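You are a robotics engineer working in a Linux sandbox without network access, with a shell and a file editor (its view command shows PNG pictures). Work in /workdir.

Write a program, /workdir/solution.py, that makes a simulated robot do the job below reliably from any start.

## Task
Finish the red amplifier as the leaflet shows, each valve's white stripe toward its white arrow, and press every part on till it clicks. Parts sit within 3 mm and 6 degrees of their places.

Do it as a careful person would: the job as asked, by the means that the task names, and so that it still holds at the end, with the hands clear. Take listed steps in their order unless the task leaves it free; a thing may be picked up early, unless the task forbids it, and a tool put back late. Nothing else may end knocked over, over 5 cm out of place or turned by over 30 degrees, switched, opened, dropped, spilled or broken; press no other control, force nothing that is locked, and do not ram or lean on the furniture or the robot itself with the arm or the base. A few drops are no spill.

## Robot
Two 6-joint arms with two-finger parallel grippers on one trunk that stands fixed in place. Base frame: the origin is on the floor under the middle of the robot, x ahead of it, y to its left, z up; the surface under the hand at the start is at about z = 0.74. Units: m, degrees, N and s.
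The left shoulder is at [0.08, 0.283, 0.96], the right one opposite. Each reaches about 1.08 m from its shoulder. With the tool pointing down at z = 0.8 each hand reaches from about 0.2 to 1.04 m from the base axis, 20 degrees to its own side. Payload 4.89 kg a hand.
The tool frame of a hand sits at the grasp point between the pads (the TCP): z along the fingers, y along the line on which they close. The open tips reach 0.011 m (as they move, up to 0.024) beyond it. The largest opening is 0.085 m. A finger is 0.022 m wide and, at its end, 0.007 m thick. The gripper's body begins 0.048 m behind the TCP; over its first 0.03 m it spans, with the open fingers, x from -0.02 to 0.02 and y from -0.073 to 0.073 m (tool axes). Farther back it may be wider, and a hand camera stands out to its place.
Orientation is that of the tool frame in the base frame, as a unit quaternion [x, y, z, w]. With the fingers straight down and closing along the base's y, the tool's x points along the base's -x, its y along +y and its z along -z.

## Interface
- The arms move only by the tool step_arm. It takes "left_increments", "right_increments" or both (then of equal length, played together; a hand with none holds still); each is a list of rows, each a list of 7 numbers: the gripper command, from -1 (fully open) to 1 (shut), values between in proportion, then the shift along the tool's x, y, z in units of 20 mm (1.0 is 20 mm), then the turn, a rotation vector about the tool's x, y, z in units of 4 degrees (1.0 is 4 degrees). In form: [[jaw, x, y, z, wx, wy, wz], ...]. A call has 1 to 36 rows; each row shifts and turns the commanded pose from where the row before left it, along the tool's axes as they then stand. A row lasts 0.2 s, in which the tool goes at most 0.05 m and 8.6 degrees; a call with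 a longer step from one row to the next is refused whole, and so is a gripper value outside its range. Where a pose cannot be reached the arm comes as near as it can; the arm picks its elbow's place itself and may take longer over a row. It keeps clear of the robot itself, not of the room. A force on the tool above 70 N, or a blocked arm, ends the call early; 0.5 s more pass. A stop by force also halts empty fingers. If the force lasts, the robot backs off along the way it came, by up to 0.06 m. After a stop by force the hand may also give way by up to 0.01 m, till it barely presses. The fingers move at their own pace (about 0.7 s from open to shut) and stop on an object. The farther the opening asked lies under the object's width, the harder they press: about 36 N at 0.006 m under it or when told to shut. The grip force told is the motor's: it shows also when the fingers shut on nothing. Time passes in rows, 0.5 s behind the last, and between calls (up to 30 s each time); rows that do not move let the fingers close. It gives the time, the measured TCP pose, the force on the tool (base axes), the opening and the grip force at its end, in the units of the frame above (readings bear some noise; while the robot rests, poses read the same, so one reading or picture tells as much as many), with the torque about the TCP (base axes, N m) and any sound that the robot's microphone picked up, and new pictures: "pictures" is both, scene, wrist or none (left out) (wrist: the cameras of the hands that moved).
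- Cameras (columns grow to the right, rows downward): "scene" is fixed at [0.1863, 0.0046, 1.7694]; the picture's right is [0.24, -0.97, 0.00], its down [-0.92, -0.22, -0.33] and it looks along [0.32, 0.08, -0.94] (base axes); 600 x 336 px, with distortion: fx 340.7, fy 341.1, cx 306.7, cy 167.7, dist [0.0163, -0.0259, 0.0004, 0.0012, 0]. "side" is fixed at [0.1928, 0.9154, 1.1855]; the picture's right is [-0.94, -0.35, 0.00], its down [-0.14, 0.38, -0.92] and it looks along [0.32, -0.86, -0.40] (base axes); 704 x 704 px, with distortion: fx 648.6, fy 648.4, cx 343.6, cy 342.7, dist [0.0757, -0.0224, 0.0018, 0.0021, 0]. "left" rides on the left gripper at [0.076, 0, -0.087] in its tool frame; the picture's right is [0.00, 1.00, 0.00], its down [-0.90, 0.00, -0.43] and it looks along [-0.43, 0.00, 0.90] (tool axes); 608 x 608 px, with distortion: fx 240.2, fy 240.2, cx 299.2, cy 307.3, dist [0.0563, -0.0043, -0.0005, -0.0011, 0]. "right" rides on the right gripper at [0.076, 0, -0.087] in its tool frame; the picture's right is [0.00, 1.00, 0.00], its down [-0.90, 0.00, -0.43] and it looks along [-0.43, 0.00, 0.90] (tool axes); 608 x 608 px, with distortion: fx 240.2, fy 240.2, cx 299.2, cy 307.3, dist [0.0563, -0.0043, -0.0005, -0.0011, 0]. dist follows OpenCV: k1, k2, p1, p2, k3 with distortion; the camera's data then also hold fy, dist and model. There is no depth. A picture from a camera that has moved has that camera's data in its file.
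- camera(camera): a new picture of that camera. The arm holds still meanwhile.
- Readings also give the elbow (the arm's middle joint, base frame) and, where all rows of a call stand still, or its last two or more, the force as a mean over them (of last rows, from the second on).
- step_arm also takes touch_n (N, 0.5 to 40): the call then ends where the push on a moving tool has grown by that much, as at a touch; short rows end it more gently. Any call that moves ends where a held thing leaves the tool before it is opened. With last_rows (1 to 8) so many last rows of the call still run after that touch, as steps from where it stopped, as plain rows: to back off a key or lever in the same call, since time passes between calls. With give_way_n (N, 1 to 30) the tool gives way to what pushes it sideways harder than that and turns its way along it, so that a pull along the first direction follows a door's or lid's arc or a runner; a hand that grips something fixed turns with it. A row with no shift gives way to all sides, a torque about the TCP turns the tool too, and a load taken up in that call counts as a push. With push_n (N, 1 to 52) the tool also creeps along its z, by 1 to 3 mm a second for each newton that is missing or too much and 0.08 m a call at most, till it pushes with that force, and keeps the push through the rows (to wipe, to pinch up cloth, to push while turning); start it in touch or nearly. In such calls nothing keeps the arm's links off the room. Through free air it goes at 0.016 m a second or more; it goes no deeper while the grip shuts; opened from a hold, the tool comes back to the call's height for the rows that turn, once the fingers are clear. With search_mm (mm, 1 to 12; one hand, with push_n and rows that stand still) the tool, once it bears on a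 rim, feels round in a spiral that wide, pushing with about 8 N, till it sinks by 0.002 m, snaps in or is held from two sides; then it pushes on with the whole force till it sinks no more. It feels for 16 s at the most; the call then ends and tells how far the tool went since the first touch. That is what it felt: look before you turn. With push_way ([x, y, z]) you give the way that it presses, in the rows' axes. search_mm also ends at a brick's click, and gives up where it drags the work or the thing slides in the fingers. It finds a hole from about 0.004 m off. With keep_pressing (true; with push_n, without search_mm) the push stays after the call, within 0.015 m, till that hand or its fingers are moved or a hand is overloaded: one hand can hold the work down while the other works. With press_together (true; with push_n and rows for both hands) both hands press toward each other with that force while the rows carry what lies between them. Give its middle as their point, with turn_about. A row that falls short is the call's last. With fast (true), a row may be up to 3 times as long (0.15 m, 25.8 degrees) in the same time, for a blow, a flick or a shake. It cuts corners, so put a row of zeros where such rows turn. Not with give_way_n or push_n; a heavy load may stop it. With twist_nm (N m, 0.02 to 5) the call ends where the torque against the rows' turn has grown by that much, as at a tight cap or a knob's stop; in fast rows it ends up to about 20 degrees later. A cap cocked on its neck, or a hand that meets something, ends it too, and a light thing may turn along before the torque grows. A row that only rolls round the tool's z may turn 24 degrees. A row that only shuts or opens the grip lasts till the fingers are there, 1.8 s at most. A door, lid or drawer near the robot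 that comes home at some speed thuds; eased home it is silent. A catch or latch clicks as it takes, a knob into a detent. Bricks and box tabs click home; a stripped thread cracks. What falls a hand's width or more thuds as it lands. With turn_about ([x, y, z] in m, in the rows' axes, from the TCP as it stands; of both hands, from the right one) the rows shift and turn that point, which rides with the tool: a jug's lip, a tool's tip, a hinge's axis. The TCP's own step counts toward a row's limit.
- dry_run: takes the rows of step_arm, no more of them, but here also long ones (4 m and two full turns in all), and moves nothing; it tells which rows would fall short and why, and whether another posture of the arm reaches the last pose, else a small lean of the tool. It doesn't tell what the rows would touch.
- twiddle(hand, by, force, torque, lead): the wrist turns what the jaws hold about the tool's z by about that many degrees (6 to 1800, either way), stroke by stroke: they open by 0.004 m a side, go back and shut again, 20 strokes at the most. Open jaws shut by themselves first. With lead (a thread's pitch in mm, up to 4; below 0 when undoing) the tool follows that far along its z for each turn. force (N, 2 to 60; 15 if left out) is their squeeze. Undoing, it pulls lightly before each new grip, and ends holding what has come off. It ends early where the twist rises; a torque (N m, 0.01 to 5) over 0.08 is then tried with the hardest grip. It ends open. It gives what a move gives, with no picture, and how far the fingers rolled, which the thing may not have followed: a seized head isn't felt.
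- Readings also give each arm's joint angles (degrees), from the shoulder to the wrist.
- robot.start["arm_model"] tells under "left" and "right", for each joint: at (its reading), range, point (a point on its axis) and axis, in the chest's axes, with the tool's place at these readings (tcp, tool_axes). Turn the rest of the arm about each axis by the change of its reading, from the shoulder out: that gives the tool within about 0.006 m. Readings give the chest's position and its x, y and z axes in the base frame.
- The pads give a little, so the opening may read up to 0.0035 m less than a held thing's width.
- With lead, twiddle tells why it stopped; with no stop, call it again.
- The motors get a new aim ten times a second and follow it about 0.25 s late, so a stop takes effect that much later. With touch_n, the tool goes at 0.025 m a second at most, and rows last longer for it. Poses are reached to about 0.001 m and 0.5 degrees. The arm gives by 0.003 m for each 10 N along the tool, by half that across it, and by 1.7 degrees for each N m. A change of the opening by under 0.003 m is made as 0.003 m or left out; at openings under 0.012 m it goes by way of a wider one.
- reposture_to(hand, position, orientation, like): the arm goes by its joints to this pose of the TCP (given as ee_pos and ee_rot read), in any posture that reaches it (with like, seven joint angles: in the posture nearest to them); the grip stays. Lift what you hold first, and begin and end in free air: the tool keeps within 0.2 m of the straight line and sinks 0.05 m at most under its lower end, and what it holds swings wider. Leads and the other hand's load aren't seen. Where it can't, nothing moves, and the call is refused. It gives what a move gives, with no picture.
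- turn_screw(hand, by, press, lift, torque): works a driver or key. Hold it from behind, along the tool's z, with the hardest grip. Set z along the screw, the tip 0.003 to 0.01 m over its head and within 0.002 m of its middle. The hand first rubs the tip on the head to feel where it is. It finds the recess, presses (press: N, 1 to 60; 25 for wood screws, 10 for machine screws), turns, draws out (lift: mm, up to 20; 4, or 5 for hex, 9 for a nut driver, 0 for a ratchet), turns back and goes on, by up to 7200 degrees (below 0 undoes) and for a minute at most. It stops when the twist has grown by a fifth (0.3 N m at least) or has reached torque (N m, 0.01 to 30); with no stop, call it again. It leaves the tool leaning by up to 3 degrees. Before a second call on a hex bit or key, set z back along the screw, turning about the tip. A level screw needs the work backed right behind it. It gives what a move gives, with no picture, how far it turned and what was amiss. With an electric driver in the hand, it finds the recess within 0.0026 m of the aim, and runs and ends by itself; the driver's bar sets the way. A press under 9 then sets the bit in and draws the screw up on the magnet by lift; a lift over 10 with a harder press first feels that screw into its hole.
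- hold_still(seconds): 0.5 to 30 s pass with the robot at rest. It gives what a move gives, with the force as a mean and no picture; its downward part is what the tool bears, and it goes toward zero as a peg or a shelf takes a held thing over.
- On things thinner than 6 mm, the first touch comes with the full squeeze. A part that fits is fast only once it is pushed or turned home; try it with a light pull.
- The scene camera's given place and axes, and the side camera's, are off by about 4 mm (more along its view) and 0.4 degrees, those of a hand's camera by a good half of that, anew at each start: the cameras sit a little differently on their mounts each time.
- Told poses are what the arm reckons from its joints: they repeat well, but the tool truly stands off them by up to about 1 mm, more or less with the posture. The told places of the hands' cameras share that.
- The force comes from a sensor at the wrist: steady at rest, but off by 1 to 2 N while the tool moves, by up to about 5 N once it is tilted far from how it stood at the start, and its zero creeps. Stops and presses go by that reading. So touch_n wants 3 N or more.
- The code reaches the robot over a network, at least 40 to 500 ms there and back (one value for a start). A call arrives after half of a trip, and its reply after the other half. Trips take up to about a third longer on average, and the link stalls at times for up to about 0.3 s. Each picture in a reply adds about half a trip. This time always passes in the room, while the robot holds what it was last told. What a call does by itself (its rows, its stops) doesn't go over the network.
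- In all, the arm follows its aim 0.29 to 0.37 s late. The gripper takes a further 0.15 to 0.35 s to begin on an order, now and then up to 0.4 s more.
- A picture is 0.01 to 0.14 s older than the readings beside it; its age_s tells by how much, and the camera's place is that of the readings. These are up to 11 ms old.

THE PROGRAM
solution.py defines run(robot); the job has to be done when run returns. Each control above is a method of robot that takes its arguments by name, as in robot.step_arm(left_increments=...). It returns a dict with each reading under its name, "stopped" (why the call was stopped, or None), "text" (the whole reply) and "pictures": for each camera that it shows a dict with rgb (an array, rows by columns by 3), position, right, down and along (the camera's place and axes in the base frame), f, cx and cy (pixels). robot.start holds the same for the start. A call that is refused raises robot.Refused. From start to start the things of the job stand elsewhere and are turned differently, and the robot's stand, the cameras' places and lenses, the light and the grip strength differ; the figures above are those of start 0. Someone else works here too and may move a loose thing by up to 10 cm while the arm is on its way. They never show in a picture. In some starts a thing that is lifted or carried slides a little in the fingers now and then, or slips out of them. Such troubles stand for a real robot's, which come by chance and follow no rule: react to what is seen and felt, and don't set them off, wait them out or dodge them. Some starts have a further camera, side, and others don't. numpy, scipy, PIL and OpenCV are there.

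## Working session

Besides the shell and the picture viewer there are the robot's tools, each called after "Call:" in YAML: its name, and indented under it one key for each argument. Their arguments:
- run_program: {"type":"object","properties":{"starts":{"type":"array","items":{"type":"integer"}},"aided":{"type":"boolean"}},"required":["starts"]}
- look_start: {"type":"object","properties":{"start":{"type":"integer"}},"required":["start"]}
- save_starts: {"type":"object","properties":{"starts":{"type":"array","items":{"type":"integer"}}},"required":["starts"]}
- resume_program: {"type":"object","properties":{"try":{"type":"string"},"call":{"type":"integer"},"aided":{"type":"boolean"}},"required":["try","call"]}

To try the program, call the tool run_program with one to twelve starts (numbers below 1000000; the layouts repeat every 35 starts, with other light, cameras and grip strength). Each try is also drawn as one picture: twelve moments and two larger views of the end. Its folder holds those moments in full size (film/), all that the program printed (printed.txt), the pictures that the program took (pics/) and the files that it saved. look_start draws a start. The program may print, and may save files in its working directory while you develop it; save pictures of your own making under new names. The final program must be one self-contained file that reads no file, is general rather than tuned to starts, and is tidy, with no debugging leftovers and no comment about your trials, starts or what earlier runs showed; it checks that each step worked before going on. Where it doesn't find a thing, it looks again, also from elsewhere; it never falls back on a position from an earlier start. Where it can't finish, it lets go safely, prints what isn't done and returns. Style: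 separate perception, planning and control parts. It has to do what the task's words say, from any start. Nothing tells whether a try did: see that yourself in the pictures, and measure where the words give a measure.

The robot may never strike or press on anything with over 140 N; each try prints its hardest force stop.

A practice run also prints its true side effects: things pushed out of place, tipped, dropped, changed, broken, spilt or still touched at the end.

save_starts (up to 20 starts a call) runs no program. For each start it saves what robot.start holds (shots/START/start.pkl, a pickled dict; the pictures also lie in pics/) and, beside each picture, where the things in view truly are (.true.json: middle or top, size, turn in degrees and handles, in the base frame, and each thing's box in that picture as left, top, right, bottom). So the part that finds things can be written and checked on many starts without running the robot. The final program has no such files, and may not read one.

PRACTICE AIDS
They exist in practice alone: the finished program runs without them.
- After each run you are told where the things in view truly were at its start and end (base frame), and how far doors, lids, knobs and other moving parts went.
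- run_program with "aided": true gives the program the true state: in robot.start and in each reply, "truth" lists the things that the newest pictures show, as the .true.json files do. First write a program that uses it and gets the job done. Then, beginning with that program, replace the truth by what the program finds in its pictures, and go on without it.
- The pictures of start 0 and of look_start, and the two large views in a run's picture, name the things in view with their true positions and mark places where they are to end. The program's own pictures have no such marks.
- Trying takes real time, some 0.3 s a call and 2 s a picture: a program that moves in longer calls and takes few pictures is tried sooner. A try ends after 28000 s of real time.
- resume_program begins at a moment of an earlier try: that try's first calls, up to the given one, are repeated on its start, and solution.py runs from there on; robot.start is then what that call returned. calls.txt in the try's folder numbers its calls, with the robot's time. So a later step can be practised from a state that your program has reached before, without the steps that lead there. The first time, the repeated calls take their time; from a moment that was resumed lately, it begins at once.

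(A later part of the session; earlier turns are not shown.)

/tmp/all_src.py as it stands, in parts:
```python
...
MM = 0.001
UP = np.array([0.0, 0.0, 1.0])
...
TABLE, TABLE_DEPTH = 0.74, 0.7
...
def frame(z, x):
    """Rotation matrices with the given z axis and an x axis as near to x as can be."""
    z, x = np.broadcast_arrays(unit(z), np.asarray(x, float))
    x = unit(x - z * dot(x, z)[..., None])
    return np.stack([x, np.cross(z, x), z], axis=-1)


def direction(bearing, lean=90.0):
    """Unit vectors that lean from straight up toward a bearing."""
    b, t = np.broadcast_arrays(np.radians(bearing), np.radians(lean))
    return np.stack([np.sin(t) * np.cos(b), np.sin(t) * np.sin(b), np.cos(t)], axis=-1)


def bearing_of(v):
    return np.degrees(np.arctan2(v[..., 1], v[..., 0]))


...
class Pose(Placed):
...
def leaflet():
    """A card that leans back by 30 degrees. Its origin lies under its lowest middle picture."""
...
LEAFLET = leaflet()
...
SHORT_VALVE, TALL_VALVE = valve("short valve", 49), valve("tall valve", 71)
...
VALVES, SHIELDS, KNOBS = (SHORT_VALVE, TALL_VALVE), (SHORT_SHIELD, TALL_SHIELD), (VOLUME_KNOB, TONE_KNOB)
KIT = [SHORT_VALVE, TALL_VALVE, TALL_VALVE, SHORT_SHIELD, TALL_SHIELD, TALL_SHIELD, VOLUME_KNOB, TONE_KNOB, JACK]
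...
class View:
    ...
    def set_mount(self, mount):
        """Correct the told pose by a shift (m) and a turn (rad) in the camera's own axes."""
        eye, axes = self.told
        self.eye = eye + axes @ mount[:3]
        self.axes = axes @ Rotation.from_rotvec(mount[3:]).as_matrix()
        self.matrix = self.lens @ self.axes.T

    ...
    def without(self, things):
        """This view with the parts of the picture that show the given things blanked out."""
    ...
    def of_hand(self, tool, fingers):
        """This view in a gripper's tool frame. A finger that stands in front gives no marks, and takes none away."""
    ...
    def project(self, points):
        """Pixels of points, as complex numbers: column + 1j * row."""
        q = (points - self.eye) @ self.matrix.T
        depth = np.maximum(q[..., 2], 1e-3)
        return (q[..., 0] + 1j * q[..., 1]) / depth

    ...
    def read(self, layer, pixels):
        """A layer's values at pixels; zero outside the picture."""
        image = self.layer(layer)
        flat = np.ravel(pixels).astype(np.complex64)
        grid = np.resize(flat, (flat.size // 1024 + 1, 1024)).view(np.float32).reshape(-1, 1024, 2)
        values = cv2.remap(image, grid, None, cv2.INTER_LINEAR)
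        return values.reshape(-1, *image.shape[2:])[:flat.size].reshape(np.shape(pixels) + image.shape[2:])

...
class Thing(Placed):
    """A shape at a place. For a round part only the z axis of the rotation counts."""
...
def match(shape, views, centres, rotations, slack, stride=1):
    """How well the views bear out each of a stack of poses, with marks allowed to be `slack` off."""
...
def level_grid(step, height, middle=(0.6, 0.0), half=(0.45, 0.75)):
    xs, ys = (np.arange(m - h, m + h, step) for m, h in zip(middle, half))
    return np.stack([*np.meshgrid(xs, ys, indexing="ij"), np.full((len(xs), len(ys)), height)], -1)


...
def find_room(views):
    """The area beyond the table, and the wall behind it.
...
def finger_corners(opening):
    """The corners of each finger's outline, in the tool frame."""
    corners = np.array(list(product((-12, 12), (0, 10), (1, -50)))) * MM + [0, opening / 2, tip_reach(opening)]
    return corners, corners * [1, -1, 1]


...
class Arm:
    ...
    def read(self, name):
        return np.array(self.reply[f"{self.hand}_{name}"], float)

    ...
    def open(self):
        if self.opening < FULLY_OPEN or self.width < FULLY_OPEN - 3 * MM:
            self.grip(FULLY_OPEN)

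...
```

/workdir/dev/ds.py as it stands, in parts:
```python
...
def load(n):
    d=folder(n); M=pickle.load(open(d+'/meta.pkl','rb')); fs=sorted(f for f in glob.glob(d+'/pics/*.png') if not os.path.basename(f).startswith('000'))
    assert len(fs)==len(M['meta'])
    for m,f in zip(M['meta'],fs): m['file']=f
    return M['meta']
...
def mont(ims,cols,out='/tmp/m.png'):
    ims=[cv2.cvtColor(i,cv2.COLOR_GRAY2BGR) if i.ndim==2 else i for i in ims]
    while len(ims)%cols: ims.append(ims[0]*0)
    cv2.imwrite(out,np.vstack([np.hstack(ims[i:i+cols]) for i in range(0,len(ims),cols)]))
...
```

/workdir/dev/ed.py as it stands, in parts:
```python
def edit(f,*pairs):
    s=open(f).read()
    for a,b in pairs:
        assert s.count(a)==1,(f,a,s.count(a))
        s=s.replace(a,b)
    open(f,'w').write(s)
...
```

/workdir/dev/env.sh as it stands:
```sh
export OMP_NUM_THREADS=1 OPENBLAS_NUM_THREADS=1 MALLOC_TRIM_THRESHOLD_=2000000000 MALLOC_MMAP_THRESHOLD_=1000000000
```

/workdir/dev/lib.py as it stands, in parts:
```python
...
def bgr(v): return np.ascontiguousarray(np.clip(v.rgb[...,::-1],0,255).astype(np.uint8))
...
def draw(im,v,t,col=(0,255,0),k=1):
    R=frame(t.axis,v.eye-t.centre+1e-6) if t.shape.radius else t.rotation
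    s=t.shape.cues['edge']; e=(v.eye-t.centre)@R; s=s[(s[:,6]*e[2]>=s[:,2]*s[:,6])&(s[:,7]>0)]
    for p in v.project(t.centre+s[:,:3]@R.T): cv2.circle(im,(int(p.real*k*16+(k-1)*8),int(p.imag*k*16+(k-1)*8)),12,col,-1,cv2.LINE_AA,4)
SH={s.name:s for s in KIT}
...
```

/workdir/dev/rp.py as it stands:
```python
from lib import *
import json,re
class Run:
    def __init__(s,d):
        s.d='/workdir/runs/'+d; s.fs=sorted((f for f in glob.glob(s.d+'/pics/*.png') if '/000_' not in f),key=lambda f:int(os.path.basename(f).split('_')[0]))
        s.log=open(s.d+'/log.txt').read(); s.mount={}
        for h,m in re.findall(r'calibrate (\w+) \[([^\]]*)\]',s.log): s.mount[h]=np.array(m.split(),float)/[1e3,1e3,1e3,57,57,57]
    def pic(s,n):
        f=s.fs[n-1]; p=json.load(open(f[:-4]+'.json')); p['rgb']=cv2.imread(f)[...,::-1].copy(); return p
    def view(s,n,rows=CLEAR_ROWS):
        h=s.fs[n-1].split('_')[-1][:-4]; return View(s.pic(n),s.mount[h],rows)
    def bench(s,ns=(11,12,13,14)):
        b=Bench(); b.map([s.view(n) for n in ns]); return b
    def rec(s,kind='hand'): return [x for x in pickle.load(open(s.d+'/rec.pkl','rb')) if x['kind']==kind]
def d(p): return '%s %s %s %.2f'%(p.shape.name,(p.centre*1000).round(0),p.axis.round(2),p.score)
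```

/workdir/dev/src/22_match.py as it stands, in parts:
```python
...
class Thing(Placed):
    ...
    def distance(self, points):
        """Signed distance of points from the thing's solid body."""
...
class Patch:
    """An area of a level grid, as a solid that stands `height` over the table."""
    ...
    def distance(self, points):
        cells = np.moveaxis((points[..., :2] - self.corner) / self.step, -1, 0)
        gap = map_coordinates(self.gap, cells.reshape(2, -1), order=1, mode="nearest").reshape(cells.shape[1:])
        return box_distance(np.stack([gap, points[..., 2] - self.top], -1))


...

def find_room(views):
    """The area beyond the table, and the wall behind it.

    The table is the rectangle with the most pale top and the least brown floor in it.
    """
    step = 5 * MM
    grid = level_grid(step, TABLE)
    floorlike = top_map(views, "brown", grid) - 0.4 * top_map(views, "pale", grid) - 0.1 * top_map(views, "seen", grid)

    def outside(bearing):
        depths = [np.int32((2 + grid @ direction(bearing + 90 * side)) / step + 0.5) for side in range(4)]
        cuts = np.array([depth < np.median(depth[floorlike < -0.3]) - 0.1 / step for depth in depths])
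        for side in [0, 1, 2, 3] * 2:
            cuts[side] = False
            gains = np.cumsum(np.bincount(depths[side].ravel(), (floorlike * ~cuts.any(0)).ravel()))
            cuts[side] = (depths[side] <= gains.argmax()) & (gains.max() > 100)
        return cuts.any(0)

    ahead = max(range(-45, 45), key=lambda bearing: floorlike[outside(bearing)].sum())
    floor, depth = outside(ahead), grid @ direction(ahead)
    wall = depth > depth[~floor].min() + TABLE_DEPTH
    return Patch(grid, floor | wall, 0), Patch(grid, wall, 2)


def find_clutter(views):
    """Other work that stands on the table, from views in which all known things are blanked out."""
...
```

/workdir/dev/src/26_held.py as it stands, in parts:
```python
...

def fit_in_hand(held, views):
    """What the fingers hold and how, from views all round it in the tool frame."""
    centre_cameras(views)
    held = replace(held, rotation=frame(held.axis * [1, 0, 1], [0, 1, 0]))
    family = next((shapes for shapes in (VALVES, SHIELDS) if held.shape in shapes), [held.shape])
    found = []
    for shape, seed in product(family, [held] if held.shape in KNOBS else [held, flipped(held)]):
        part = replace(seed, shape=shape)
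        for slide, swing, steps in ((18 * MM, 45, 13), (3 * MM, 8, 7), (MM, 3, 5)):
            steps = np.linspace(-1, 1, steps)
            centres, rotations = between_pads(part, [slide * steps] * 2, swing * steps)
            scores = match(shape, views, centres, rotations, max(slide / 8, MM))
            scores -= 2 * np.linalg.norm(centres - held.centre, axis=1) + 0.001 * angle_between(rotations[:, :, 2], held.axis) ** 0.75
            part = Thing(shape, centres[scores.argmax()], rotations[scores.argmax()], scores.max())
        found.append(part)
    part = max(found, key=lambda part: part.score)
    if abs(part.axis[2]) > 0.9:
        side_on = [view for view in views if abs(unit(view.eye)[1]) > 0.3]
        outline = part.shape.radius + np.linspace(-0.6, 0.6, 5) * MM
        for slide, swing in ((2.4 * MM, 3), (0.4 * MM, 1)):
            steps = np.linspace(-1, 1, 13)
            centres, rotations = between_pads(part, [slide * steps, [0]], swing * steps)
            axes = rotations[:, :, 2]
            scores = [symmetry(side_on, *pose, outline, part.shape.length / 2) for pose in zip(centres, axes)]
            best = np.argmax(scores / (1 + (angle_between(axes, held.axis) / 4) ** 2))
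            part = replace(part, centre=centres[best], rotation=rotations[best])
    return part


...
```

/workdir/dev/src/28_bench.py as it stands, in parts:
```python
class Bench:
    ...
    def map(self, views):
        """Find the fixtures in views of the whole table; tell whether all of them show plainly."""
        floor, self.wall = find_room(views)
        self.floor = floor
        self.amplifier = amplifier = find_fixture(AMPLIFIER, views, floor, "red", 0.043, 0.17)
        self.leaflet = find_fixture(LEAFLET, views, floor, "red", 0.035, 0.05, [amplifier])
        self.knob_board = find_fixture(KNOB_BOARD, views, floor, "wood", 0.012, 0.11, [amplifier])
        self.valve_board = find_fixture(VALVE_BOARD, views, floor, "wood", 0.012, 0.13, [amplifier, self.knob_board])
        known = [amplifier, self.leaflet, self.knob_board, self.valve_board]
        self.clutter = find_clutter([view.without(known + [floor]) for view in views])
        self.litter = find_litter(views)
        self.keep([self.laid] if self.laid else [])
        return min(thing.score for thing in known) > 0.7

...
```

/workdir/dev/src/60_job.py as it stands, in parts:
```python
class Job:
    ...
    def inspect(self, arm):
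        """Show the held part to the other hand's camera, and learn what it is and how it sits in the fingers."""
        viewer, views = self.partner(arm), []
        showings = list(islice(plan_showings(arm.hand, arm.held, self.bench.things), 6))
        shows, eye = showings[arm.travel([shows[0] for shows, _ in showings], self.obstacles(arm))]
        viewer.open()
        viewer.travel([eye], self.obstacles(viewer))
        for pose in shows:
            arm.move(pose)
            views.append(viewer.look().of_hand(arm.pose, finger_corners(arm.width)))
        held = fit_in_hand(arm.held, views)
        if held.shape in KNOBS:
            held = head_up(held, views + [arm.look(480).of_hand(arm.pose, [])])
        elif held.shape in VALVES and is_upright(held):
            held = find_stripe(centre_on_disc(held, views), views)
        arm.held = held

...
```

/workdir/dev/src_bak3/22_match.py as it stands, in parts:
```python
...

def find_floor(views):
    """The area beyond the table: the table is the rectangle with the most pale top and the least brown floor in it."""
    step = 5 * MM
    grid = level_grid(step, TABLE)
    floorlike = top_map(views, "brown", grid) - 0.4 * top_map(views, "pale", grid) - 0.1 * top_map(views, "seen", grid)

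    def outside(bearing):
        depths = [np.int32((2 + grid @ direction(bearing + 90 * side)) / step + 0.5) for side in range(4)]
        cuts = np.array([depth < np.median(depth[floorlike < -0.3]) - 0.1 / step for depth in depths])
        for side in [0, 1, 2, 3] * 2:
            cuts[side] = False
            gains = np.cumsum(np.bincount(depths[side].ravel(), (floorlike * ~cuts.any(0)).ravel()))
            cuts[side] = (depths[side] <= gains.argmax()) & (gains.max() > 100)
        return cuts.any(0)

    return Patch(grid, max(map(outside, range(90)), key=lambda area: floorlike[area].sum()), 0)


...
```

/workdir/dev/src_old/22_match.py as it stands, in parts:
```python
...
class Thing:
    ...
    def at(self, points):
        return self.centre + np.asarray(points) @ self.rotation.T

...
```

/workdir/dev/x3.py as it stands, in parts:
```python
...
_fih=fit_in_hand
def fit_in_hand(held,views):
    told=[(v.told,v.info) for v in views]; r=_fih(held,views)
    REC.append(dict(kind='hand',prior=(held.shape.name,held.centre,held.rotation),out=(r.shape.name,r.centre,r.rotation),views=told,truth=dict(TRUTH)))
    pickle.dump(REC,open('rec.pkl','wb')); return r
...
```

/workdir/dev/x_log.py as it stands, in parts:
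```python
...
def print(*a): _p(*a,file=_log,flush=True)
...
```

```bash
cd /workdir/dev; python sl.py 031_start0 | head -80; grep -h twist ../runs/031_*/log.txt
```

```text
== 031_start0
Setback: the left hand missed the short valve.
 [90-94 p21 t205] recover 
 [94-109 p25 t224] map_table 1.53 1.31 1.22 1.38 wall 0.898 err [-0.5 -0.3] 0.2
 twist 4.5 0.78 true -1.0 [-0. 0. 0.] 0
 twist 2.5 0.74 true -1.0 [-0. 0. 0.] 0
 twist -6.0 0.79 true -5.0 [0. -0. 0.] 0
 twist -1.0 0.72 true -5.0 [0. -0. 0.] 0
 twist 0.5 0.80 true -2.0 [0. -1. -0.] 0
 twist 2.5 0.73 true -2.0 [0. -1. -0.] 0
Setback: the left hand missed the tall valve.
 [291-294 p51 t648] recover 
 [294-310 p55 t670] map_table 1.50 1.30 1.22 1.39 wall 0.898 err [-0.1 -0.8] 0.2
 [310-324 p59 t695] search tall valve 0 tall valve 0.72 | tall valve 0.53 | short shield 0.35 | tall shield 0.33 | tall shield 0.25
 twist 4.5 0.81 true -0.0 [-1. -0. 0.] 0
 twist 3.0 0.76 true -0.0 [-1. -0. 0.] 0
 twist -1.0 0.80 true -3.0 [-0. 0. 0.] 0
 twist 1.5 0.77 true -3.0 [-0. 0. 0.] 0
 [469-483 p83 t1056] inspect left short valve [33.5 0. 16.9] [1. 0. -0.] -0.07 x90 err [72.8 -21.7 173.8] tilt 0 yaw 73.0
 [483-491 p83 t1080] put_down short valve [589.5 -229.3 750.9] [-0.49 -0.87 -0. ] 0.30
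 [491-506 p86 t1110] look_closely left NOT tall valve [596.2 298.2 761.3] [-0.45 0.85 0.28] 0.37 err [204.2 361.2 -50.7] tilt 0 yaw 73.0
 [506-516 p89 t1132] look_closely left NOT tall valve [363.5 126.1 771.1] [0.42 0.04 0.91] 0.07 err [-28.5 189.1 -40.9] tilt 0 yaw 73.0
 [516-528 p93 t1147] search tall valve 0 tall shield 0.32 | tall valve 0.28 | tall shield 0.26 | short shield 0.18
 [528-540 p96 t1186] look_closely left NOT tall valve [598.1 298.5 757.1] [-0.39 0.91 0.16] 0.28 err [206.1 361.5 -54.9] tilt 0 yaw 73.0
 [540-554 p100 t1206] search tall valve 1 volume knob 0.61 | tall valve 0.41 | tone knob 0.40 | tall shield 0.38 | jack adapter 0.36 | short shield 0.18
 [554-567 p103 t1262] look_closely left NOT tall valve [589.9 306.3 753.5] [0.29 -0.96 0.02] 0.41 err [197.9 369.3 -58.5] tilt 0 yaw 73.0
 [567-580 p107 t1283] search tall valve 2 volume knob 0.61 | short shield 0.48 | tone knob 0.34 | jack adapter 0.30 | tall shield 0.29 | tall shield 0.23 | tall valve 0.2
 [580-592 p110 t1332] look_closely right NOT tall valve [347.3 -132.1 750.9] [0.99 -0.11 -0.03] 0.20 err [-44.7 -69.1 -61.1] tilt 0 yaw 73.0
 [592-607 p114 t1364] search tall valve 3 volume knob 0.61 | tall valve 0.57 | short shield 0.37 | tone knob 0.34 | jack adapter 0.30 | tall shield 0.22 | tall shield 0.2
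 [607-617 p117 t1414] look_closely left NOT tall valve [366.5 145.7 745.4] [-1. -0.02 -0.06] 0.57 err [-25.5 208.7 -66.6] tilt 0 yaw 73.0
 [617-626 p120 t1467] look_closely left NOT tall valve [885.8 831.6 750.3] [-0.7 0.69 0.18] 0.14 err [493.8 894.6 -61.7] tilt 0 yaw 73.0
 [626-636 p123 t1516] look_closely left NOT tall valve [400.3 490.7 752.9] [-0.59 -0.8 -0.11] 0.16 err [8.3 553.7 -59.1] tilt 0 yaw 73.0
 [636-651 p127 t1548] search tall valve 4 volume knob 0.70 | tall shield 0.69 | jack adapter 0.40 | tone knob 0.39 | short shield 0.37 | tall shield 0.27
 [651-663 p131 t1597] search tall valve 5 tall shield 0.69 | volume knob 0.64 | short shield 0.37 | jack adapter 0.36 | tone knob 0.35 | tall shield 0.27 | tall valve 0.2
 twist 5.5 0.84 true -0.1 [-1. 1. -1.] 0
 twist 3.0 0.80 true -0.1 [-1. 1. -1.] 0
 twist -6.5 0.85 true -5.1 [-0. 0. -0.] 0
 twist -1.5 0.82 true -5.1 [-0. 0. -0.] 0
 twist 4.5 0.85 true -1.1 [-1. 1. -0.] 0
 twist 1.0 0.81 true -1.1 [-1. 1. -0.] 0
 twist -0.5 0.83 true -4.1 [-1. 0. -0.] 0
 twist -1.0 0.82 true -4.1 [-1. 0. -0.] 0
 feel 36 True [1. -0. 18.5] [-1. 1. 2.]
 [1005-1006 p178 t2380] tug False
 [977-1007 p178 t2382] fit False left tall shield
 [1183-1195 p210 t2800] pick right grasp w24 o40 m12.7 LOOSE axis [-0. -0. -1.] width 23.2
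 [1195-1200 p210 t2815] put_down tone knob [590.5 -230.5 751.6] [-0.51 0.86 -0. ] 0.30
 [1324-1327 p230 t3070] recover 
SEATED 9 0,0,1 yaw-3 | 0,-0,1 yaw-3 | 0,1,1 yaw-4 | 0,0,0 | 0,-0,-0 | 0,1,-0 | 0,0,0 | 0,1,0 | 0,0,0
END real 2299 cpu 871 sim 3070 calls 1328 pics 231
      twist 4.5 0.78 true -1.0 [-0.  0.  0.] 0
      twist 2.5 0.74 true -1.0 [-0.  0.  0.] 0
      twist -6.0 0.79 true -5.0 [ 0. -0.  0.] 0
      twist -1.0 0.72 true -5.0 [ 0. -0.  0.] 0
      twist 0.5 0.80 true -2.0 [ 0. -1. -0.] 0
      twist 2.5 0.73 true -2.0 [ 0. -1. -0.] 0
      twist 4.5 0.81 true -0.0 [-1. -0.  0.] 0
      twist 3.0 0.76 true -0.0 [-1. -0.  0.] 0
      twist -1.0 0.80 true -3.0 [-0.  0.  0.] 0
      twist 1.5 0.77 true -3.0 [-0.  0.  0.] 0
      twist 5.5 0.84 true -0.1 [-1.  1. -1.] 0
      twist 3.0 0.80 true -0.1 [-1.  1. -1.] 0
      twist -6.5 0.85 true -5.1 [-0.  0. -0.] 0
      twist -1.5 0.82 true -5.1 [-0.  0. -0.] 0
      twist 4.5 0.85 true -1.1 [-1.  1. -0.] 0
      twist 1.0 0.81 true -1.1 [-1.  1. -0.] 0
      twist -0.5 0.83 true -4.1 [-1.  0. -0.] 0
      twist -1.0 0.82 true -4.1 [-1.  0. -0.] 0
      twist -5.5 0.91 true -5.6 [-0.  1. -0.] 0
      twist -6.5 0.93 true -5.6 [-0.  1. -0.] 0
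      twist -2.5 0.90 true 0.4 [-0.  1. -0.] 0
      twist 2.0 0.91 true 0.4 [-0.  1. -0.] 0
      twist -3.5 0.81 true 1.7 [0. 0. 1.] 0
      twist 1.0 0.75 true 1.7 [0. 0. 1.] 0
      twist -3.0 0.88 true -0.6 [-1.  0. -0.] 0
      twist 1.0 0.92 true -0.6 [-1.  0. -0.] 0
      twist -1.5 0.89 true 0.0 [ 1. -0. -1.] 0
      twist 1.5 0.63 true 0.0 [ 1. -0. -1.] 0
      twist 0.0 0.92 true 1.0 [-0.  0.  1.] 0
      twist 4.5 0.67 true 1.0 [-0.  0.  1.] 0
      twist -1.0 0.90 true 0.0 [-0.  0. -0.] 0
      twist 3.0 0.88 true 0.0 [-0.  0. -0.] 0
      twist -5.0 0.80 true -4.1 [ 2. -0. -0.] 0
      twist -0.5 0.66 true -4.1 [ 2. -0. -0.] 0
      twist -2.5 0.79 true -1.1 [ 1. -0. -0.] 0
      twist 3.0 0.71 true -1.1 [ 1. -0. -0.] 0
      twist -2.5 0.88 true 0.9 [-0.  1. -0.] 0
      twist 4.5 0.73 true 0.9 [-0.  1. -0.] 0
      twist 0.0 0.87 true 0.8 [ 0. -0. -0.] 0
      twist 4.5 0.74 true 0.8 [ 0. -0. -0.] 0
      twist -2.5 0.86 true -2.1 [1. 0. 0.] 0
      twist -1.0 0.86 true -2.1 [1. 0. 0.] 0
      twist -2.5 0.84 true 0.1 [-0.  0.  0.] 0
      twist -3.0 0.85 true 0.1 [-0.  0.  0.] 0
      twist -1.0 0.83 true 2.1 [ 0. -0.  0.] 0
      twist 2.0 0.86 true 2.1 [ 0. -0.  0.] 0
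      twist -2.0 0.86 true -1.0 [0. 0. 0.] 0
      twist 1.0 0.89 true -1.0 [0. 0. 0.] 0
```

```bash
cd /workdir/dev; . ./env.sh; cat lib.py | head -40; cat > t59.py <<'E'
from rp import *
import sys
def show(views):
    grid=level_grid(5*MM,TABLE); px=[v.project(grid) for v in views]
    seen=sum(v.read('seen',p) for v,p in zip(views,px))
    im=np.dstack([sum(v.read('seen',p)*cv2.remap(np.ascontiguousarray(v.rgb[...,c]),np.float32(p.real),np.float32(p.imag),cv2.INTER_LINEAR) for v,p in zip(views,px))/np.maximum(seen,.5) for c in range(3)])
    fl,w=find_room(views); im=im.clip(0,255).astype(np.uint8)
    im[np.abs(fl.gap)<0.004]=(0,255,0); im[np.abs(w.gap)<0.004]=(255,0,255)
    return cv2.resize(im[::-1,::-1],None,fx=2,fy=2)
r=Run('031_start13'); r2=Run('031_start4')
ims=[show([x.view(n) for n in ns]) for x in (r,r2) for ns in ((1,2,3,4),(11,12,13,14))]
cv2.imwrite('/tmp/m.png',np.vstack([np.hstack(ims[:2]),np.hstack(ims[2:])])[...,::-1])
E
python t59.py
```

```text
import glob
_src=''.join(open(f).read() for f in sorted(glob.glob('/workdir/dev/src/*.py')))
open('/tmp/all_src.py','w').write(_src)
exec(compile(_src,'/tmp/all_src.py','exec'))
from ds import *
import time
def bgr(v): return np.ascontiguousarray(np.clip(v.rgb[...,::-1],0,255).astype(np.uint8))
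def show_field(f):
    h=(np.degrees(np.arctan2(f[...,1],f[...,0]))%360/2).astype(np.uint8); m=np.clip(np.hypot(f[...,0],f[...,1])*255,0,255).astype(np.uint8)
    return cv2.cvtColor(np.dstack([h,h*0+170,m]),cv2.COLOR_HSV2BGR)
CAL=pickle.load(open('/workdir/dev/calib.pkl','rb'))
def views(n,M,hand,prefix): return [View(picture(m),CAL[n,m['hand']][2]) for m in sel(M,hand,prefix)]
def plane(v,o,ex,ey,w,h,res):
    u=np.arange(-w/2,w/2+1e-9,res); t=np.arange(h/2,-h/2-1e-9,-res)
    px=v.project(np.asarray(o)+u[None,:,None]*ex+t[:,None,None]*ey); m=px.real.astype('f4'),px.imag.astype('f4')
    return cv2.remap(v.rgb[...,::-1].copy(),*m,cv2.INTER_CUBIC),cv2.remap(v.valid,*m,cv2.INTER_LINEAR)
def fixtures(n): return [Thing(s,*p) for s,p in zip((AMPLIFIER,LEAFLET,VALVE_BOARD,KNOB_BOARD),pickle.load(open('/workdir/dev/fix.pkl','rb'))[n])]
TN={'short valve':SHORT_VALVE,'tall valve':TALL_VALVE,'short valve shield':SHORT_SHIELD,'tall valve shield':TALL_SHIELD,'volume knob':VOLUME_KNOB,'tone knob':TONE_KNOB,'jack adapter':JACK}
def draw(im,v,t,col=(0,255,0),k=1):
    R=frame(t.axis,v.eye-t.centre+1e-6) if t.shape.radius else t.rotation
    s=t.shape.cues['edge']; e=(v.eye-t.centre)@R; s=s[(s[:,6]*e[2]>=s[:,2]*s[:,6])&(s[:,7]>0)]
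    for p in v.project(t.centre+s[:,:3]@R.T): cv2.circle(im,(int(p.real*k*16+(k-1)*8),int(p.imag*k*16+(k-1)*8)),12,col,-1,cv2.LINE_AA,4)
SH={s.name:s for s in KIT}
def patches(n):
    out=[]
    for d in pickle.load(open('/workdir/dev/patch.pkl','rb'))[n]:
        p=Patch.__new__(Patch); p.__dict__=d; out.append(p)
    return out
```

View /tmp/m.png

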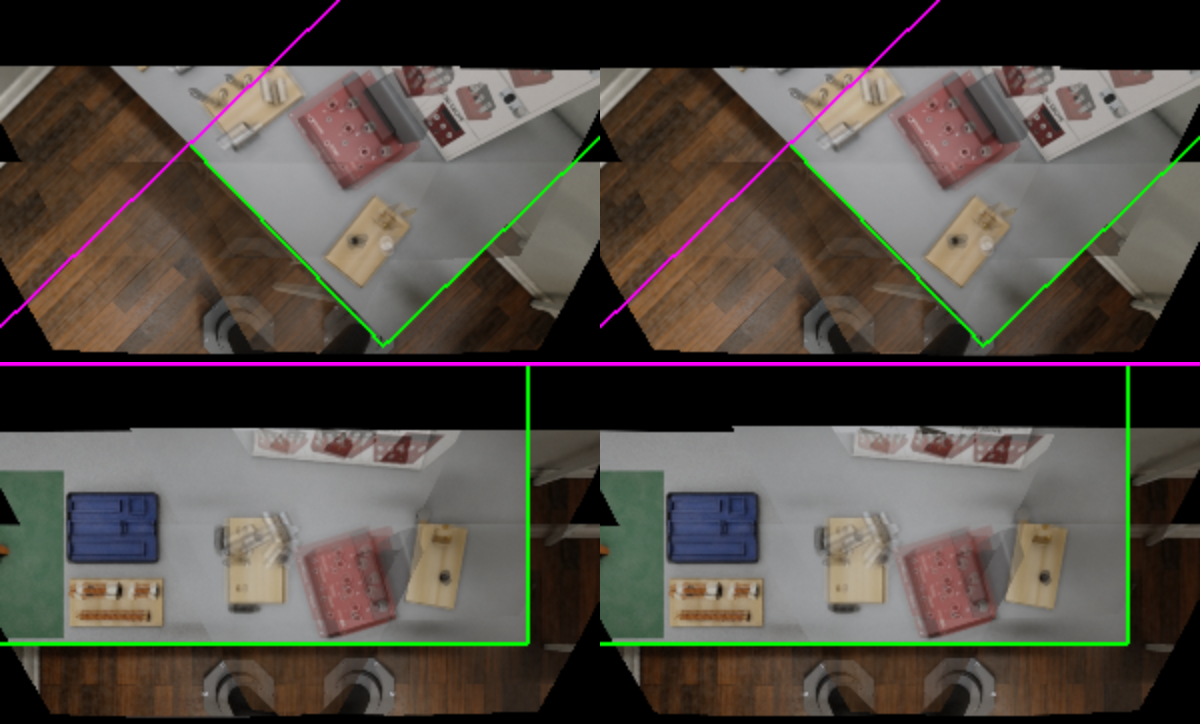

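```bash
cd /workdir/dev; . ./env.sh; cat ds.py | head -40; python - <<'E'
import glob,json,numpy as np
for n in range(35):
    fs=glob.glob(f'/workdir/shots/{n}/pics/*.true.json') or glob.glob(f'/workdir/shots/{n+35}/pics/*.true.json')
    T={}
    for f in fs:
        j=json.load(open(f)); j=j if isinstance(j,list) else j.get('things',j.get('truth'))
        for t in j: T[t['name']]=t
    if not T: print(n,'none'); continue
    print(n,[ (k[:12],T[k]['yaw'],np.round(T[k]['centre'][:2],2).tolist()) for k in ('amplifier leaflet','recorder case','recorder foot joint','headphone amplifier') if k in T][:3])
E
```

```text
import glob,pickle,cv2,numpy as np,os
np.set_printoptions(precision=4,suppress=True,linewidth=200)
STARTS=list(range(105,140))
def folder(n): return sorted(glob.glob(f'/workdir/runs/01[4-7]_start{n}'))[-1]
def load(n):
    d=folder(n); M=pickle.load(open(d+'/meta.pkl','rb')); fs=sorted(f for f in glob.glob(d+'/pics/*.png') if not os.path.basename(f).startswith('000'))
    assert len(fs)==len(M['meta'])
    for m,f in zip(M['meta'],fs): m['file']=f
    return M['meta']
def picture(m):
    p=dict(m['cam']); p['rgb']=cv2.imread(m['file'])[...,::-1].copy(); return p
def sel(meta,hand,prefix): return [m for m in meta if (hand is None or m['hand']==hand) and m['name'].startswith(prefix)]
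def truth(meta,name,first=None):
    best=[]
    for m in ([first] if first else [])+meta:
        t=[x for x in m['truth'] if x['name']==name]
        if len(t)>len(best): best=t
    return best
def mont(ims,cols,out='/tmp/m.png'):
    ims=[cv2.cvtColor(i,cv2.COLOR_GRAY2BGR) if i.ndim==2 else i for i in ims]
    while len(ims)%cols: ims.append(ims[0]*0)
    cv2.imwrite(out,np.vstack([np.hstack(ims[i:i+cols]) for i in range(0,len(ims),cols)]))
def label(im,t,y=12): 
    im=np.ascontiguousarray(im); cv2.putText(im,str(t),(3,y),0,0.45,(0,0,0),3); cv2.putText(im,str(t),(3,y),0,0.45,(0,255,255),1); return im
0 [('amplifier le', -95.0, [0.7, 0.11]), ('recorder cas', -90.0, [0.48, 0.61]), ('headphone am', 76.0, [0.41, -0.0])]
1 [('amplifier le', -77.0, [0.71, -0.05]), ('headphone am', -4.0, [0.36, -0.03])]
2 [('amplifier le', -101.0, [0.76, -0.03]), ('recorder cas', -90.0, [0.54, 0.56]), ('recorder foo', -90.0, [0.38, 0.48])]
3 [('amplifier le', -82.0, [0.9, -0.1]), ('recorder cas', -90.0, [0.64, 0.56]), ('recorder foo', -90.0, [0.48, 0.48])]
4 [('amplifier le', -95.0, [0.89, -0.1]), ('recorder cas', -90.0, [0.64, 0.46]), ('recorder foo', -90.0, [0.48, 0.38])]
5 [('amplifier le', -97.0, [0.82, 0.02]), ('recorder cas', -90.0, [0.58, 0.56]), ('recorder foo', -90.0, [0.43, 0.48])]
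6 [('amplifier le', -93.0, [0.69, -0.1]), ('recorder cas', -90.0, [0.48, 0.51]), ('headphone am', -36.0, [0.37, -0.1])]
7 [('amplifier le', -93.0, [0.77, 0.06]), ('recorder cas', -90.0, [0.54, 0.56]), ('recorder foo', -90.0, [0.38, 0.48])]
8 [('amplifier le', -86.0, [0.74, 0.02]), ('recorder cas', -90.0, [0.48, 0.61]), ('recorder foo', -90.0, [0.33, 0.53])]
9 [('amplifier le', -82.0, [0.72, -0.09]), ('recorder cas', -90.0, [0.54, 0.56]), ('recorder foo', -90.0, [0.38, 0.48])]
10 [('amplifier le', -96.0, [0.74, -0.1]), ('recorder cas', -90.0, [0.54, 0.51]), ('recorder foo', -90.0, [0.38, 0.43])]
11 [('amplifier le', -90.0, [0.63, 0.02]), ('headphone am', -107.0, [0.39, -0.08])]
12 [('amplifier le', -101.0, [0.8, -0.02]), ('recorder cas', -90.0, [0.58, 0.61]), ('recorder foo', -90.0, [0.43, 0.53])]
13 [('amplifier le', -144.0, [0.87, -0.32]), ('recorder foo', -135.0, [0.96, 0.35]), ('headphone am', -146.0, [0.71, -0.12])]
14 [('amplifier le', -93.0, [0.83, -0.06]), ('recorder cas', -90.0, [0.58, 0.56]), ('recorder foo', -90.0, [0.43, 0.48])]
15 [('recorder cas', -90.0, [0.64, 0.56]), ('recorder foo', -90.0, [0.48, 0.48]), ('headphone am', -104.0, [0.63, -0.04])]
16 [('amplifier le', -99.0, [0.81, 0.12]), ('recorder cas', -90.0, [0.58, 0.61]), ('recorder foo', -90.0, [0.43, 0.53])]
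17 [('amplifier le', -86.0, [0.85, -0.13]), ('recorder cas', -90.0, [0.58, 0.51]), ('recorder foo', -90.0, [0.43, 0.43])]
18 [('amplifier le', -105.0, [0.75, -0.21]), ('recorder cas', -90.0, [0.54, 0.51]), ('recorder foo', -90.0, [0.38, 0.43])]
19 [('amplifier le', -80.0, [0.81, 0.04]), ('recorder foo', -90.0, [0.43, 0.53]), ('headphone am', -49.0, [0.44, 0.01])]
20 [('amplifier le', -98.0, [0.84, 0.04]), ('recorder cas', -90.0, [0.58, 0.66]), ('recorder foo', -90.0, [0.43, 0.58])]
21 [('amplifier le', -75.0, [0.83, 0.03]), ('recorder cas', -90.0, [0.58, 0.56]), ('recorder foo', -90.0, [0.43, 0.48])]
22 [('amplifier le', -106.0, [0.77, -0.21]), ('headphone am', -178.0, [0.37, -0.14])]
23 [('amplifier le', -80.0, [0.78, -0.12]), ('recorder cas', -90.0, [0.54, 0.46]), ('recorder foo', -90.0, [0.38, 0.38])]
24 [('amplifier le', -94.0, [0.78, -0.02]), ('recorder cas', -90.0, [0.54, 0.56]), ('recorder foo', -90.0, [0.38, 0.48])]
25 [('recorder foo', -90.0, [0.43, 0.38]), ('headphone am', -149.0, [0.45, -0.14])]
26 [('amplifier le', -98.0, [0.73, -0.06]), ('recorder cas', -90.0, [0.48, 0.56]), ('recorder foo', -90.0, [0.33, 0.48])]
27 [('amplifier le', -97.0, [0.76, -0.11]), ('recorder cas', -90.0, [0.58, 0.61]), ('recorder foo', -90.0, [0.43, 0.53])]
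28 [('amplifier le', -98.0, [0.72, 0.09]), ('recorder cas', -90.0, [0.48, 0.56]), ('headphone am', -173.0, [0.46, -0.05])]
29 [('amplifier le', -82.0, [0.74, -0.13]), ('recorder cas', -90.0, [0.48, 0.51]), ('recorder foo', -90.0, [0.33, 0.43])]
30 [('recorder cas', -90.0, [0.58, 0.56]), ('recorder foo', -90.0, [0.43, 0.48]), ('headphone am', 5.0, [0.48, -0.02])]
31 [('amplifier le', -91.0, [0.79, 0.1]), ('recorder cas', -90.0, [0.58, 0.61]), ('recorder foo', -90.0, [0.43, 0.53])]
32 [('amplifier le', -99.0, [0.79, 0.0]), ('recorder foo', -90.0, [0.38, 0.48]), ('headphone am', 176.0, [0.52, -0.03])]
33 [('amplifier le', -96.0, [0.82, 0.15]), ('recorder foo', -90.0, [0.43, 0.58]), ('headphone am', -17.0, [0.55, 0.08])]
34 [('amplifier le', -102.0, [0.71, -0.15]), ('recorder cas', -90.0, [0.48, 0.51]), ('recorder foo', -90.0, [0.33, 0.43])]
```

```bash
cd /workdir/dev; . ./env.sh; python - <<'E'
from ed import *
edit('src/22_match.py',('''def find_room(views):
    """The area beyond the table, and the wall behind it.
''','''def find_floor(views):
    """The area beyond the table, and the bearing of one of the table's edges.
'''),('''    ahead = max(range(-45, 45), key=lambda bearing: floorlike[outside(bearing)].sum())
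    floor, depth = outside(ahead), grid @ direction(ahead)
    wall = depth > depth[~floor].min() + TABLE_DEPTH
    return Patch(grid, floor | wall, 0), Patch(grid, wall, 2)
''','''    square = max(range(90), key=lambda bearing: floorlike[outside(bearing)].sum())
    return Patch(grid, outside(square), 0), square


def find_wall(floor, square, leaflet):
    """The wall along the table's edge behind the leaflet, and the area that it and the floor take up."""
    grid = level_grid(5 * MM, TABLE)
    back = direction(square + 90 * round((bearing_of(leaflet.rotation[:, 1]) - square) / 90))
    beyond, depth = floor.distance(grid - MM * UP) < 0, grid @ back
    behind = depth > max(depth[~beyond].min() + TABLE_DEPTH, leaflet.at([0, LEAFLET.boxes[0, 1, 1], 0]) @ back)
    return Patch(grid, behind, 2), Patch(grid, beyond | behind, 0)
'''))
edit('src/28_bench.py',('''        floor, self.wall = find_room(views)
        self.floor = floor
''','''        floor, square = find_floor(views)
'''),('''        self.clutter = find_clutter([view.without(known + [floor]) for view in views])
''','''        self.wall, self.floor = find_wall(floor, square, self.leaflet)
        self.clutter = find_clutter([view.without(known + [self.floor]) for view in views])
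'''))
edit('src/26_held.py',('''def fit_in_hand(held, views):
    """What the fingers hold and how, from views all round it in the tool frame."""''','''def fit_in_hand(held, views, shapes):
    """Which of the shapes the fingers hold and how, from views all round it in the tool frame."""'''),
('''    family = next((shapes for shapes in (VALVES, SHIELDS) if held.shape in shapes), [held.shape])
''','''    family = [shape for shape in dict.fromkeys(shapes) if shape.radius == held.shape.radius]
'''))
edit('src/60_job.py',("fit_in_hand(arm.held, views)","fit_in_hand(arm.held, views, self.bench.missing)"))
edit('x3.py',("def fit_in_hand(held,views):","def fit_in_hand(held,views,shapes):"),("r=_fih(held,views)","r=_fih(held,views,shapes)"))
E
cat > t59.py <<'E'
from rp import *
for n in ('031_start13','031_start4','031_start0','028_start11'):
    r=Run(n); b=r.bench(); print(n,0.5+b.wall.distance(np.array([.5,0,.8])),b.wall.distance(np.array([[.9,0.3,.8],[.9,-.3,.8]])),b.floor.distance(np.array([[.6,0,.74],[.1,0,.73]])))
E
python t59.py; grep -B3 "inspect left short valve \[-*3[34]" ../runs/031_start{0,28}/log.txt | cut -c1-220; grep -B4 "missed" ../runs/031_start0/log.txt | cut -c1-220
```

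```text
031_start13 1.133896103067893 [0.6695 0.1391] [ 0.1319 -0.01  ]
031_start4 1.0475000000000008 [0.1475 0.1475] [ 0.2525 -0.01  ]
031_start0 0.8975000000000006 [-0.0025 -0.0025] [ 0.2975 -0.01  ]
028_start11 0.8375000000000006 [-0.0575 -0.0675] [0.2375 0.5175]
../runs/031_start0/log.txt-The left tall valve is fitted.
../runs/031_start0/log.txt-  [444-456 p79 t996] look_closely left tall valve [366.2 146.8 750.5] [-1.   -0.01  0.  ] 0.83 err [ 0.2  0.8 -0.5] tilt 90 yaw -90.0
../runs/031_start0/log.txt-  [456-469 p79 t1025] pick left grasp w21 o37 m14.1 firm axis [ 0.   -0.17 -0.98] width 20.4
../runs/031_start0/log.txt:  [469-483 p83 t1056] inspect left short valve [33.5  0.  16.9] [ 1.  0. -0.] -0.07 x90 err [ 72.8 -21.7 173.8] tilt 0 yaw 73.0
--
../runs/031_start28/log.txt-The left tall valve is fitted.
../runs/031_start28/log.txt-  [208-219 p43 t388] look_closely left tall valve [503.3 299.6 750.5] [ 0.96 -0.29  0.  ] 1.17 err [0.3 0.6 0.5] tilt 90 yaw 73.0
../runs/031_start28/log.txt-  [219-231 p43 t415] pick left grasp w21 o32 m15.9 firm axis [-0. -0. -1.] width 20.5
../runs/031_start28/log.txt:  [231-244 p47 t440] inspect left short valve [-34.7   0.   16.1] [-1.    0.   -0.01] -0.05 x90 err [ 22.4  84.1 123.5] tilt 0 yaw -174.0
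  [27-38 p10 t68] calibrate right [ 1.9 -1.1  1.5 -0.1  0.1  0.1] err [-0.3  0.1] 0.0
  [38-54 p14 t91] map_table 1.53 1.30 1.25 1.39 wall 0.898 err [-0.1 -0.5] 0.1
  [54-68 p18 t116] search short valve 0 tall valve 0.91 | short valve 0.61 | tall valve 0.58 | tall shield 0.33 | short shield 0.31 | tall shield 0.27
  [68-78 p21 t164] look_closely left short valve [229.9 256.1 750.5] [ 0.02 -1.    0.  ] 0.71 err [-0.1  0.1 -0.5] tilt 90 yaw 0.0
Setback: the left hand missed the short valve.
--
      feel 30.0 False [ 0.4  0.6 11.5] [-3. -4. 29.]
  [187-267 p48 t582] fit True short valve
The short valve is fitted.
  [267-279 p51 t609] look_closely left tall valve [431.6 346.1 750.5] [ 0.99 -0.11  0.  ] 0.86 err [-0.4  0.1  0.5] tilt 90 yaw -7.0
Setback: the left hand missed the tall valve.
```

```bash
cd /workdir/dev; . ./env.sh; grep -A5 "missed" ../runs/031_start0/log.txt | cut -c1-220; sed -n '79,92p;280,292p' ../runs/031_start0/calls.txt | cut -c1-260
```

```text
Setback: the left hand missed the short valve.
  [90-94 p21 t205] recover 
  [94-109 p25 t224] map_table 1.53 1.31 1.22 1.38 wall 0.898 err [-0.5 -0.3] 0.2
  [109-121 p29 t246] search short valve 1 volume knob 0.63 | tall valve 0.51 | short valve 0.44 | tone knob 0.41 | jack adapter 0.39 | tall shield 0.35 | short shield 0.28 | tall valve 0.18
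  [121-133 p32 t297] look_closely left short valve [226.9 256.2 750.5] [ 0.05 -1.    0.  ] 0.80 err [-0.1  0.2 -0.5] tilt 90 yaw 1.0
  [133-145 p32 t330] pick left grasp w21 o37 m12.3 firm axis [-0.01  0.31 -0.95] width 20.4
--
Setback: the left hand missed the tall valve.
  [291-294 p51 t648] recover 
  [294-310 p55 t670] map_table 1.50 1.30 1.22 1.39 wall 0.898 err [-0.1 -0.8] 0.2
  [310-324 p59 t695] search tall valve 0 tall valve 0.72 | tall valve 0.53 | short shield 0.35 | tall shield 0.33 | tall shield 0.25
  [324-334 p62 t738] look_closely left tall valve [513.8 356.7 750.5] [ 1.   -0.08  0.  ] 1.21 err [-0.2  0.7 -0.5] tilt 90 yaw 85.0
  [334-346 p62 t777] pick left grasp w21 o32 m16.5 firm axis [-0. -0. -1.] width 20.4
79 174.6 s dry_run
80 178.4 s step_arm
81 180.4 s step_arm
82 183.0 s step_arm
83 184.2 s step_arm
84 185.4 s step_arm
85 187.9 s step_arm
86 189.1 s step_arm
87 190.3 s step_arm
88 191.5 s step_arm
89 193.1 s step_arm
90 195.6 s step_arm
91 197.2 s step_arm
92 197.6 s dry_run
280 618.4 s dry_run
281 624.1 s step_arm
282 626.1 s step_arm
283 628.7 s step_arm
284 629.9 s step_arm
285 631.1 s step_arm
286 633.8 s step_arm
287 635.0 s step_arm
288 636.2 s step_arm
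289 637.4 s step_arm
290 639.0 s step_arm
291 640.8 s step_arm
292 642.3 s step_arm
```

```bash
cd /workdir/dev; . ./env.sh; cat > t60.py <<'E'
from rp import *
def hviews(r,x,width):
    out=[]
    for told,info in x['views']:
        v=r.view(info['n']); v.told=told; v.set_mount(np.zeros(6))
        out.append(v.of_hand(Pose(np.zeros(3),np.eye(3)),finger_corners(width)))
    return out
if __name__=='__main__':
  ims=[]
  for name,n in (('031_start0',83),('031_start28',47)):
    r=Run(name); x=[x for x in r.rec() if x['views'][-1][1]['n']==n][0]
    held=Thing(SH[x['prior'][0]],*x['prior'][1:]); V=hviews(r,x,0.0205); print(d(held))
    for shapes in (KIT,[TALL_VALVE]):
        p=fit_in_hand(held,V,shapes); print('  ',d(p))
    print([round(match(TALL_VALVE,[v],p.centre[None],p.rotation[None],MM)[0],2) for v in V])
    for v in V:
        im=cv2.resize(bgr(v),None,fx=1,fy=1); im[v.valid<0.5]//=2; draw(im,v,p); ims.append(im[:,130:470])
  mont(ims,4)
E
python t60.py
```

```text
tall valve [22. -0. 18.] [ 1. -0. -0.] 0.00
   short valve [33.  0. 17.] [ 1.  0. -0.] -0.07
   tall valve [22.  0. 17.] [ 1.  0. -0.] -0.09
[np.float64(-0.2), np.float64(-0.31), np.float64(0.21), np.float64(-0.05)]
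tall valve [-22.   1.  16.] [-1.    0.   -0.01] 0.00
   short valve [-35.   0.  16.] [-1.    0.   -0.01] -0.05
   tall valve [-23.   0.  16.] [-1.    0.   -0.01] -0.06
[np.float64(-0.17), np.float64(0.3), np.float64(0.03), np.float64(-0.49)]
```

View /tmp/m.png

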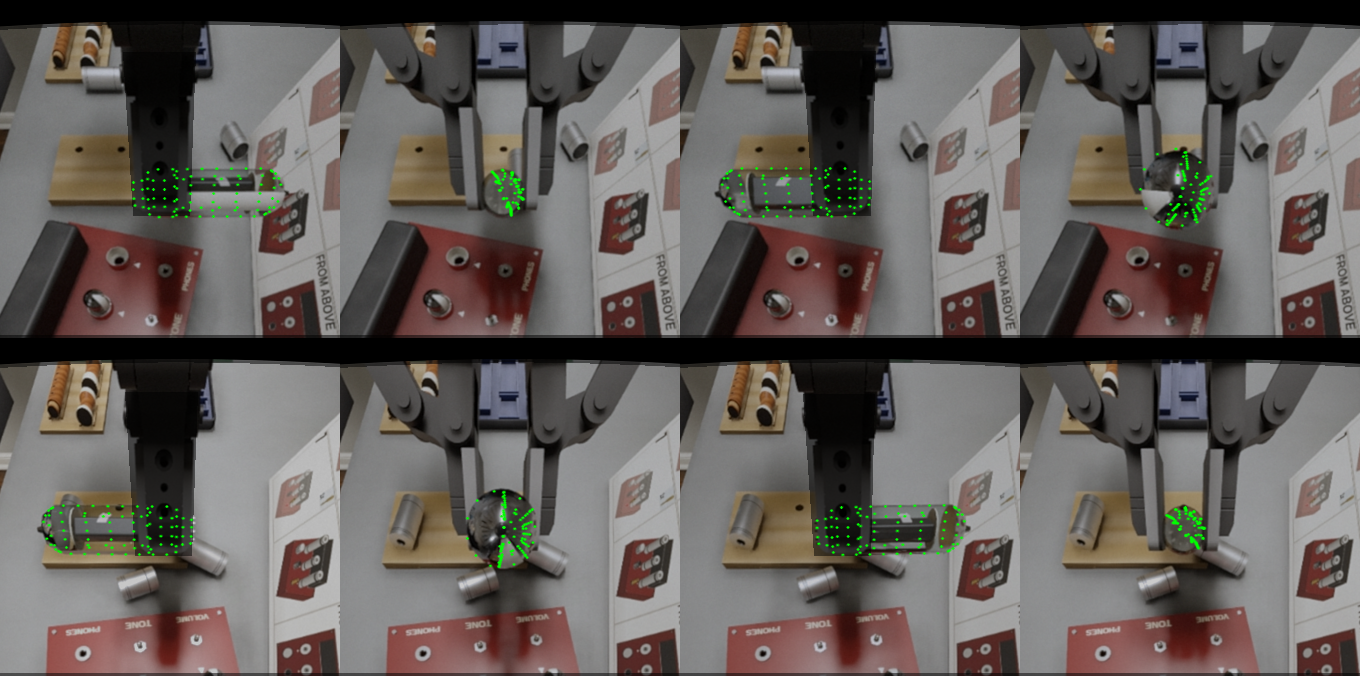

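```bash
cd /workdir/dev; cat > ../solution.py <<'E'
def run(robot):
    s=robot.start
    print(s['text'][:900])
    robot.camera(camera='left'); robot.camera(camera='scene')
E
```

```text
(no output)
```

Call:
resume_program:
  try: "031_start0"
  call: 89
  aided: true

```text
start 0: the program ran to its end; ended at 194 s after 2 calls; force stops 0; side effects: valve middle is still touched; picture: runs/032_start0/film.png
truly, at the start (base frame, m): headphone amplifier middle [0.414, -0.003, 0.784], turned 76.0 degrees; short valve middle [0.23, 0.256, 0.751], turned 0.0 degrees; tall valve middle [0.366, 0.146, 0.751], turned -90.0 degrees; tall valve middle [0.432, 0.346, 0.75], turned -7.0 degrees; short valve shield middle [0.594, 0.305, 0.756], turned -162.0 degrees; tall valve shield middle [0.36, 0.475, 0.756], turned 89.0 degrees; tall valve shield middle [0.498, 0.214, 0.77], turned -178.0 degrees; volume knob middle [0.44, -0.249, 0.759], turned -54.0 degrees; tone knob middle [0.525, -0.157, 0.752], turned 85.0 degrees; jack adapter middle [0.475, -0.205, 0.779], turned -90.0 degrees; amplifier leaflet middle [0.699, 0.11, 0.873], turned -95.0 degrees; knob board middle [0.405, -0.205, 0.761], turned -90.0 degrees; recorder case middle [0.485, 0.61, 0.749], turned -90.0 degrees; valve board middle [0.405, 0.255, 0.747], turned -90.0 degrees
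truly, at the end (base frame, m): headphone amplifier middle [0.414, -0.003, 0.784], turned 76.0 degrees; short valve middle [0.23, 0.256, 0.75], turned 2.0 degrees; tall valve middle [0.366, 0.146, 0.751], turned -90.0 degrees; tall valve middle [0.432, 0.346, 0.75], turned -7.0 degrees; short valve shield middle [0.594, 0.305, 0.756], turned -162.0 degrees; tall valve shield middle [0.36, 0.475, 0.756], turned 89.0 degrees; tall valve shield middle [0.498, 0.214, 0.77], turned -178.0 degrees; volume knob middle [0.44, -0.249, 0.759], turned -54.0 degrees; tone knob middle [0.525, -0.157, 0.752], turned 85.0 degrees; jack adapter middle [0.475, -0.205, 0.779], turned -90.0 degrees; valve board middle [0.405, 0.255, 0.747], turned -90.0 degrees; recorder foot joint middle [0.33, 0.53, 0.762], turned -90.0 degrees; recorder middle joint middle [0.267, 0.605, 0.76], turned -90.0 degrees; recorder rest middle [0.3, 0.605, 0.746], turned -90.0 degrees; recorder head joint middle [0.33, 0.647, 0.763], turned -90.0 degrees; recorder case middle [0.485, 0.61, 0.749], turned -90.0 degrees
time_s: 193.1
left_ee_pos: [0.2348, 0.2619, 0.7796]
left_ee_rot: [0.712, -0.697, -0.059, 0.064]
left_ft_force: [-0.8, 0.3, 6.6]
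left_mean force: [-0.47, -0.11, 3.06]
left_wrist_torque: [0.01, 0.08, -0.02]
left_gripper_width: 0.0144
left_grasp_force: 35.7
left_joint angles: [5.6, -6.8, 0.0, 159.0, 142.3, 88.5, 96.7]
left_elbow: [0.0088, 0.418, 1.3821]
right_ee_pos: [0.4198, -0.4798, 1.0798]
right_ee_rot: [0.003, 1.0, 0.001, -0.002]
right_ft_force: [0.2, 0.2, 0.0]
right_mean force: [0.29, 0.24, 0.0]
right_wrist_torque: [-0.02, 0.02, 0.01]
right_gripper_width: 0.0852
right_grasp_force: 0.1
right_joint angles: [-31.0, -20.7, 0.0, 115.9, 95.0, 90.0, -30.7]
right_elbow: [-0.065, -0.3369, 1.358]
left joints allow a turn about the tool's z of: [270.0, -70.0]
chest position: [-0.0, 0.0001, 0.9601]
chest axes: [[1.0, 0.0, 0.0001], [0.0, 1.0, 0.0], [-0.0001, 0.0, 1.0]]
```

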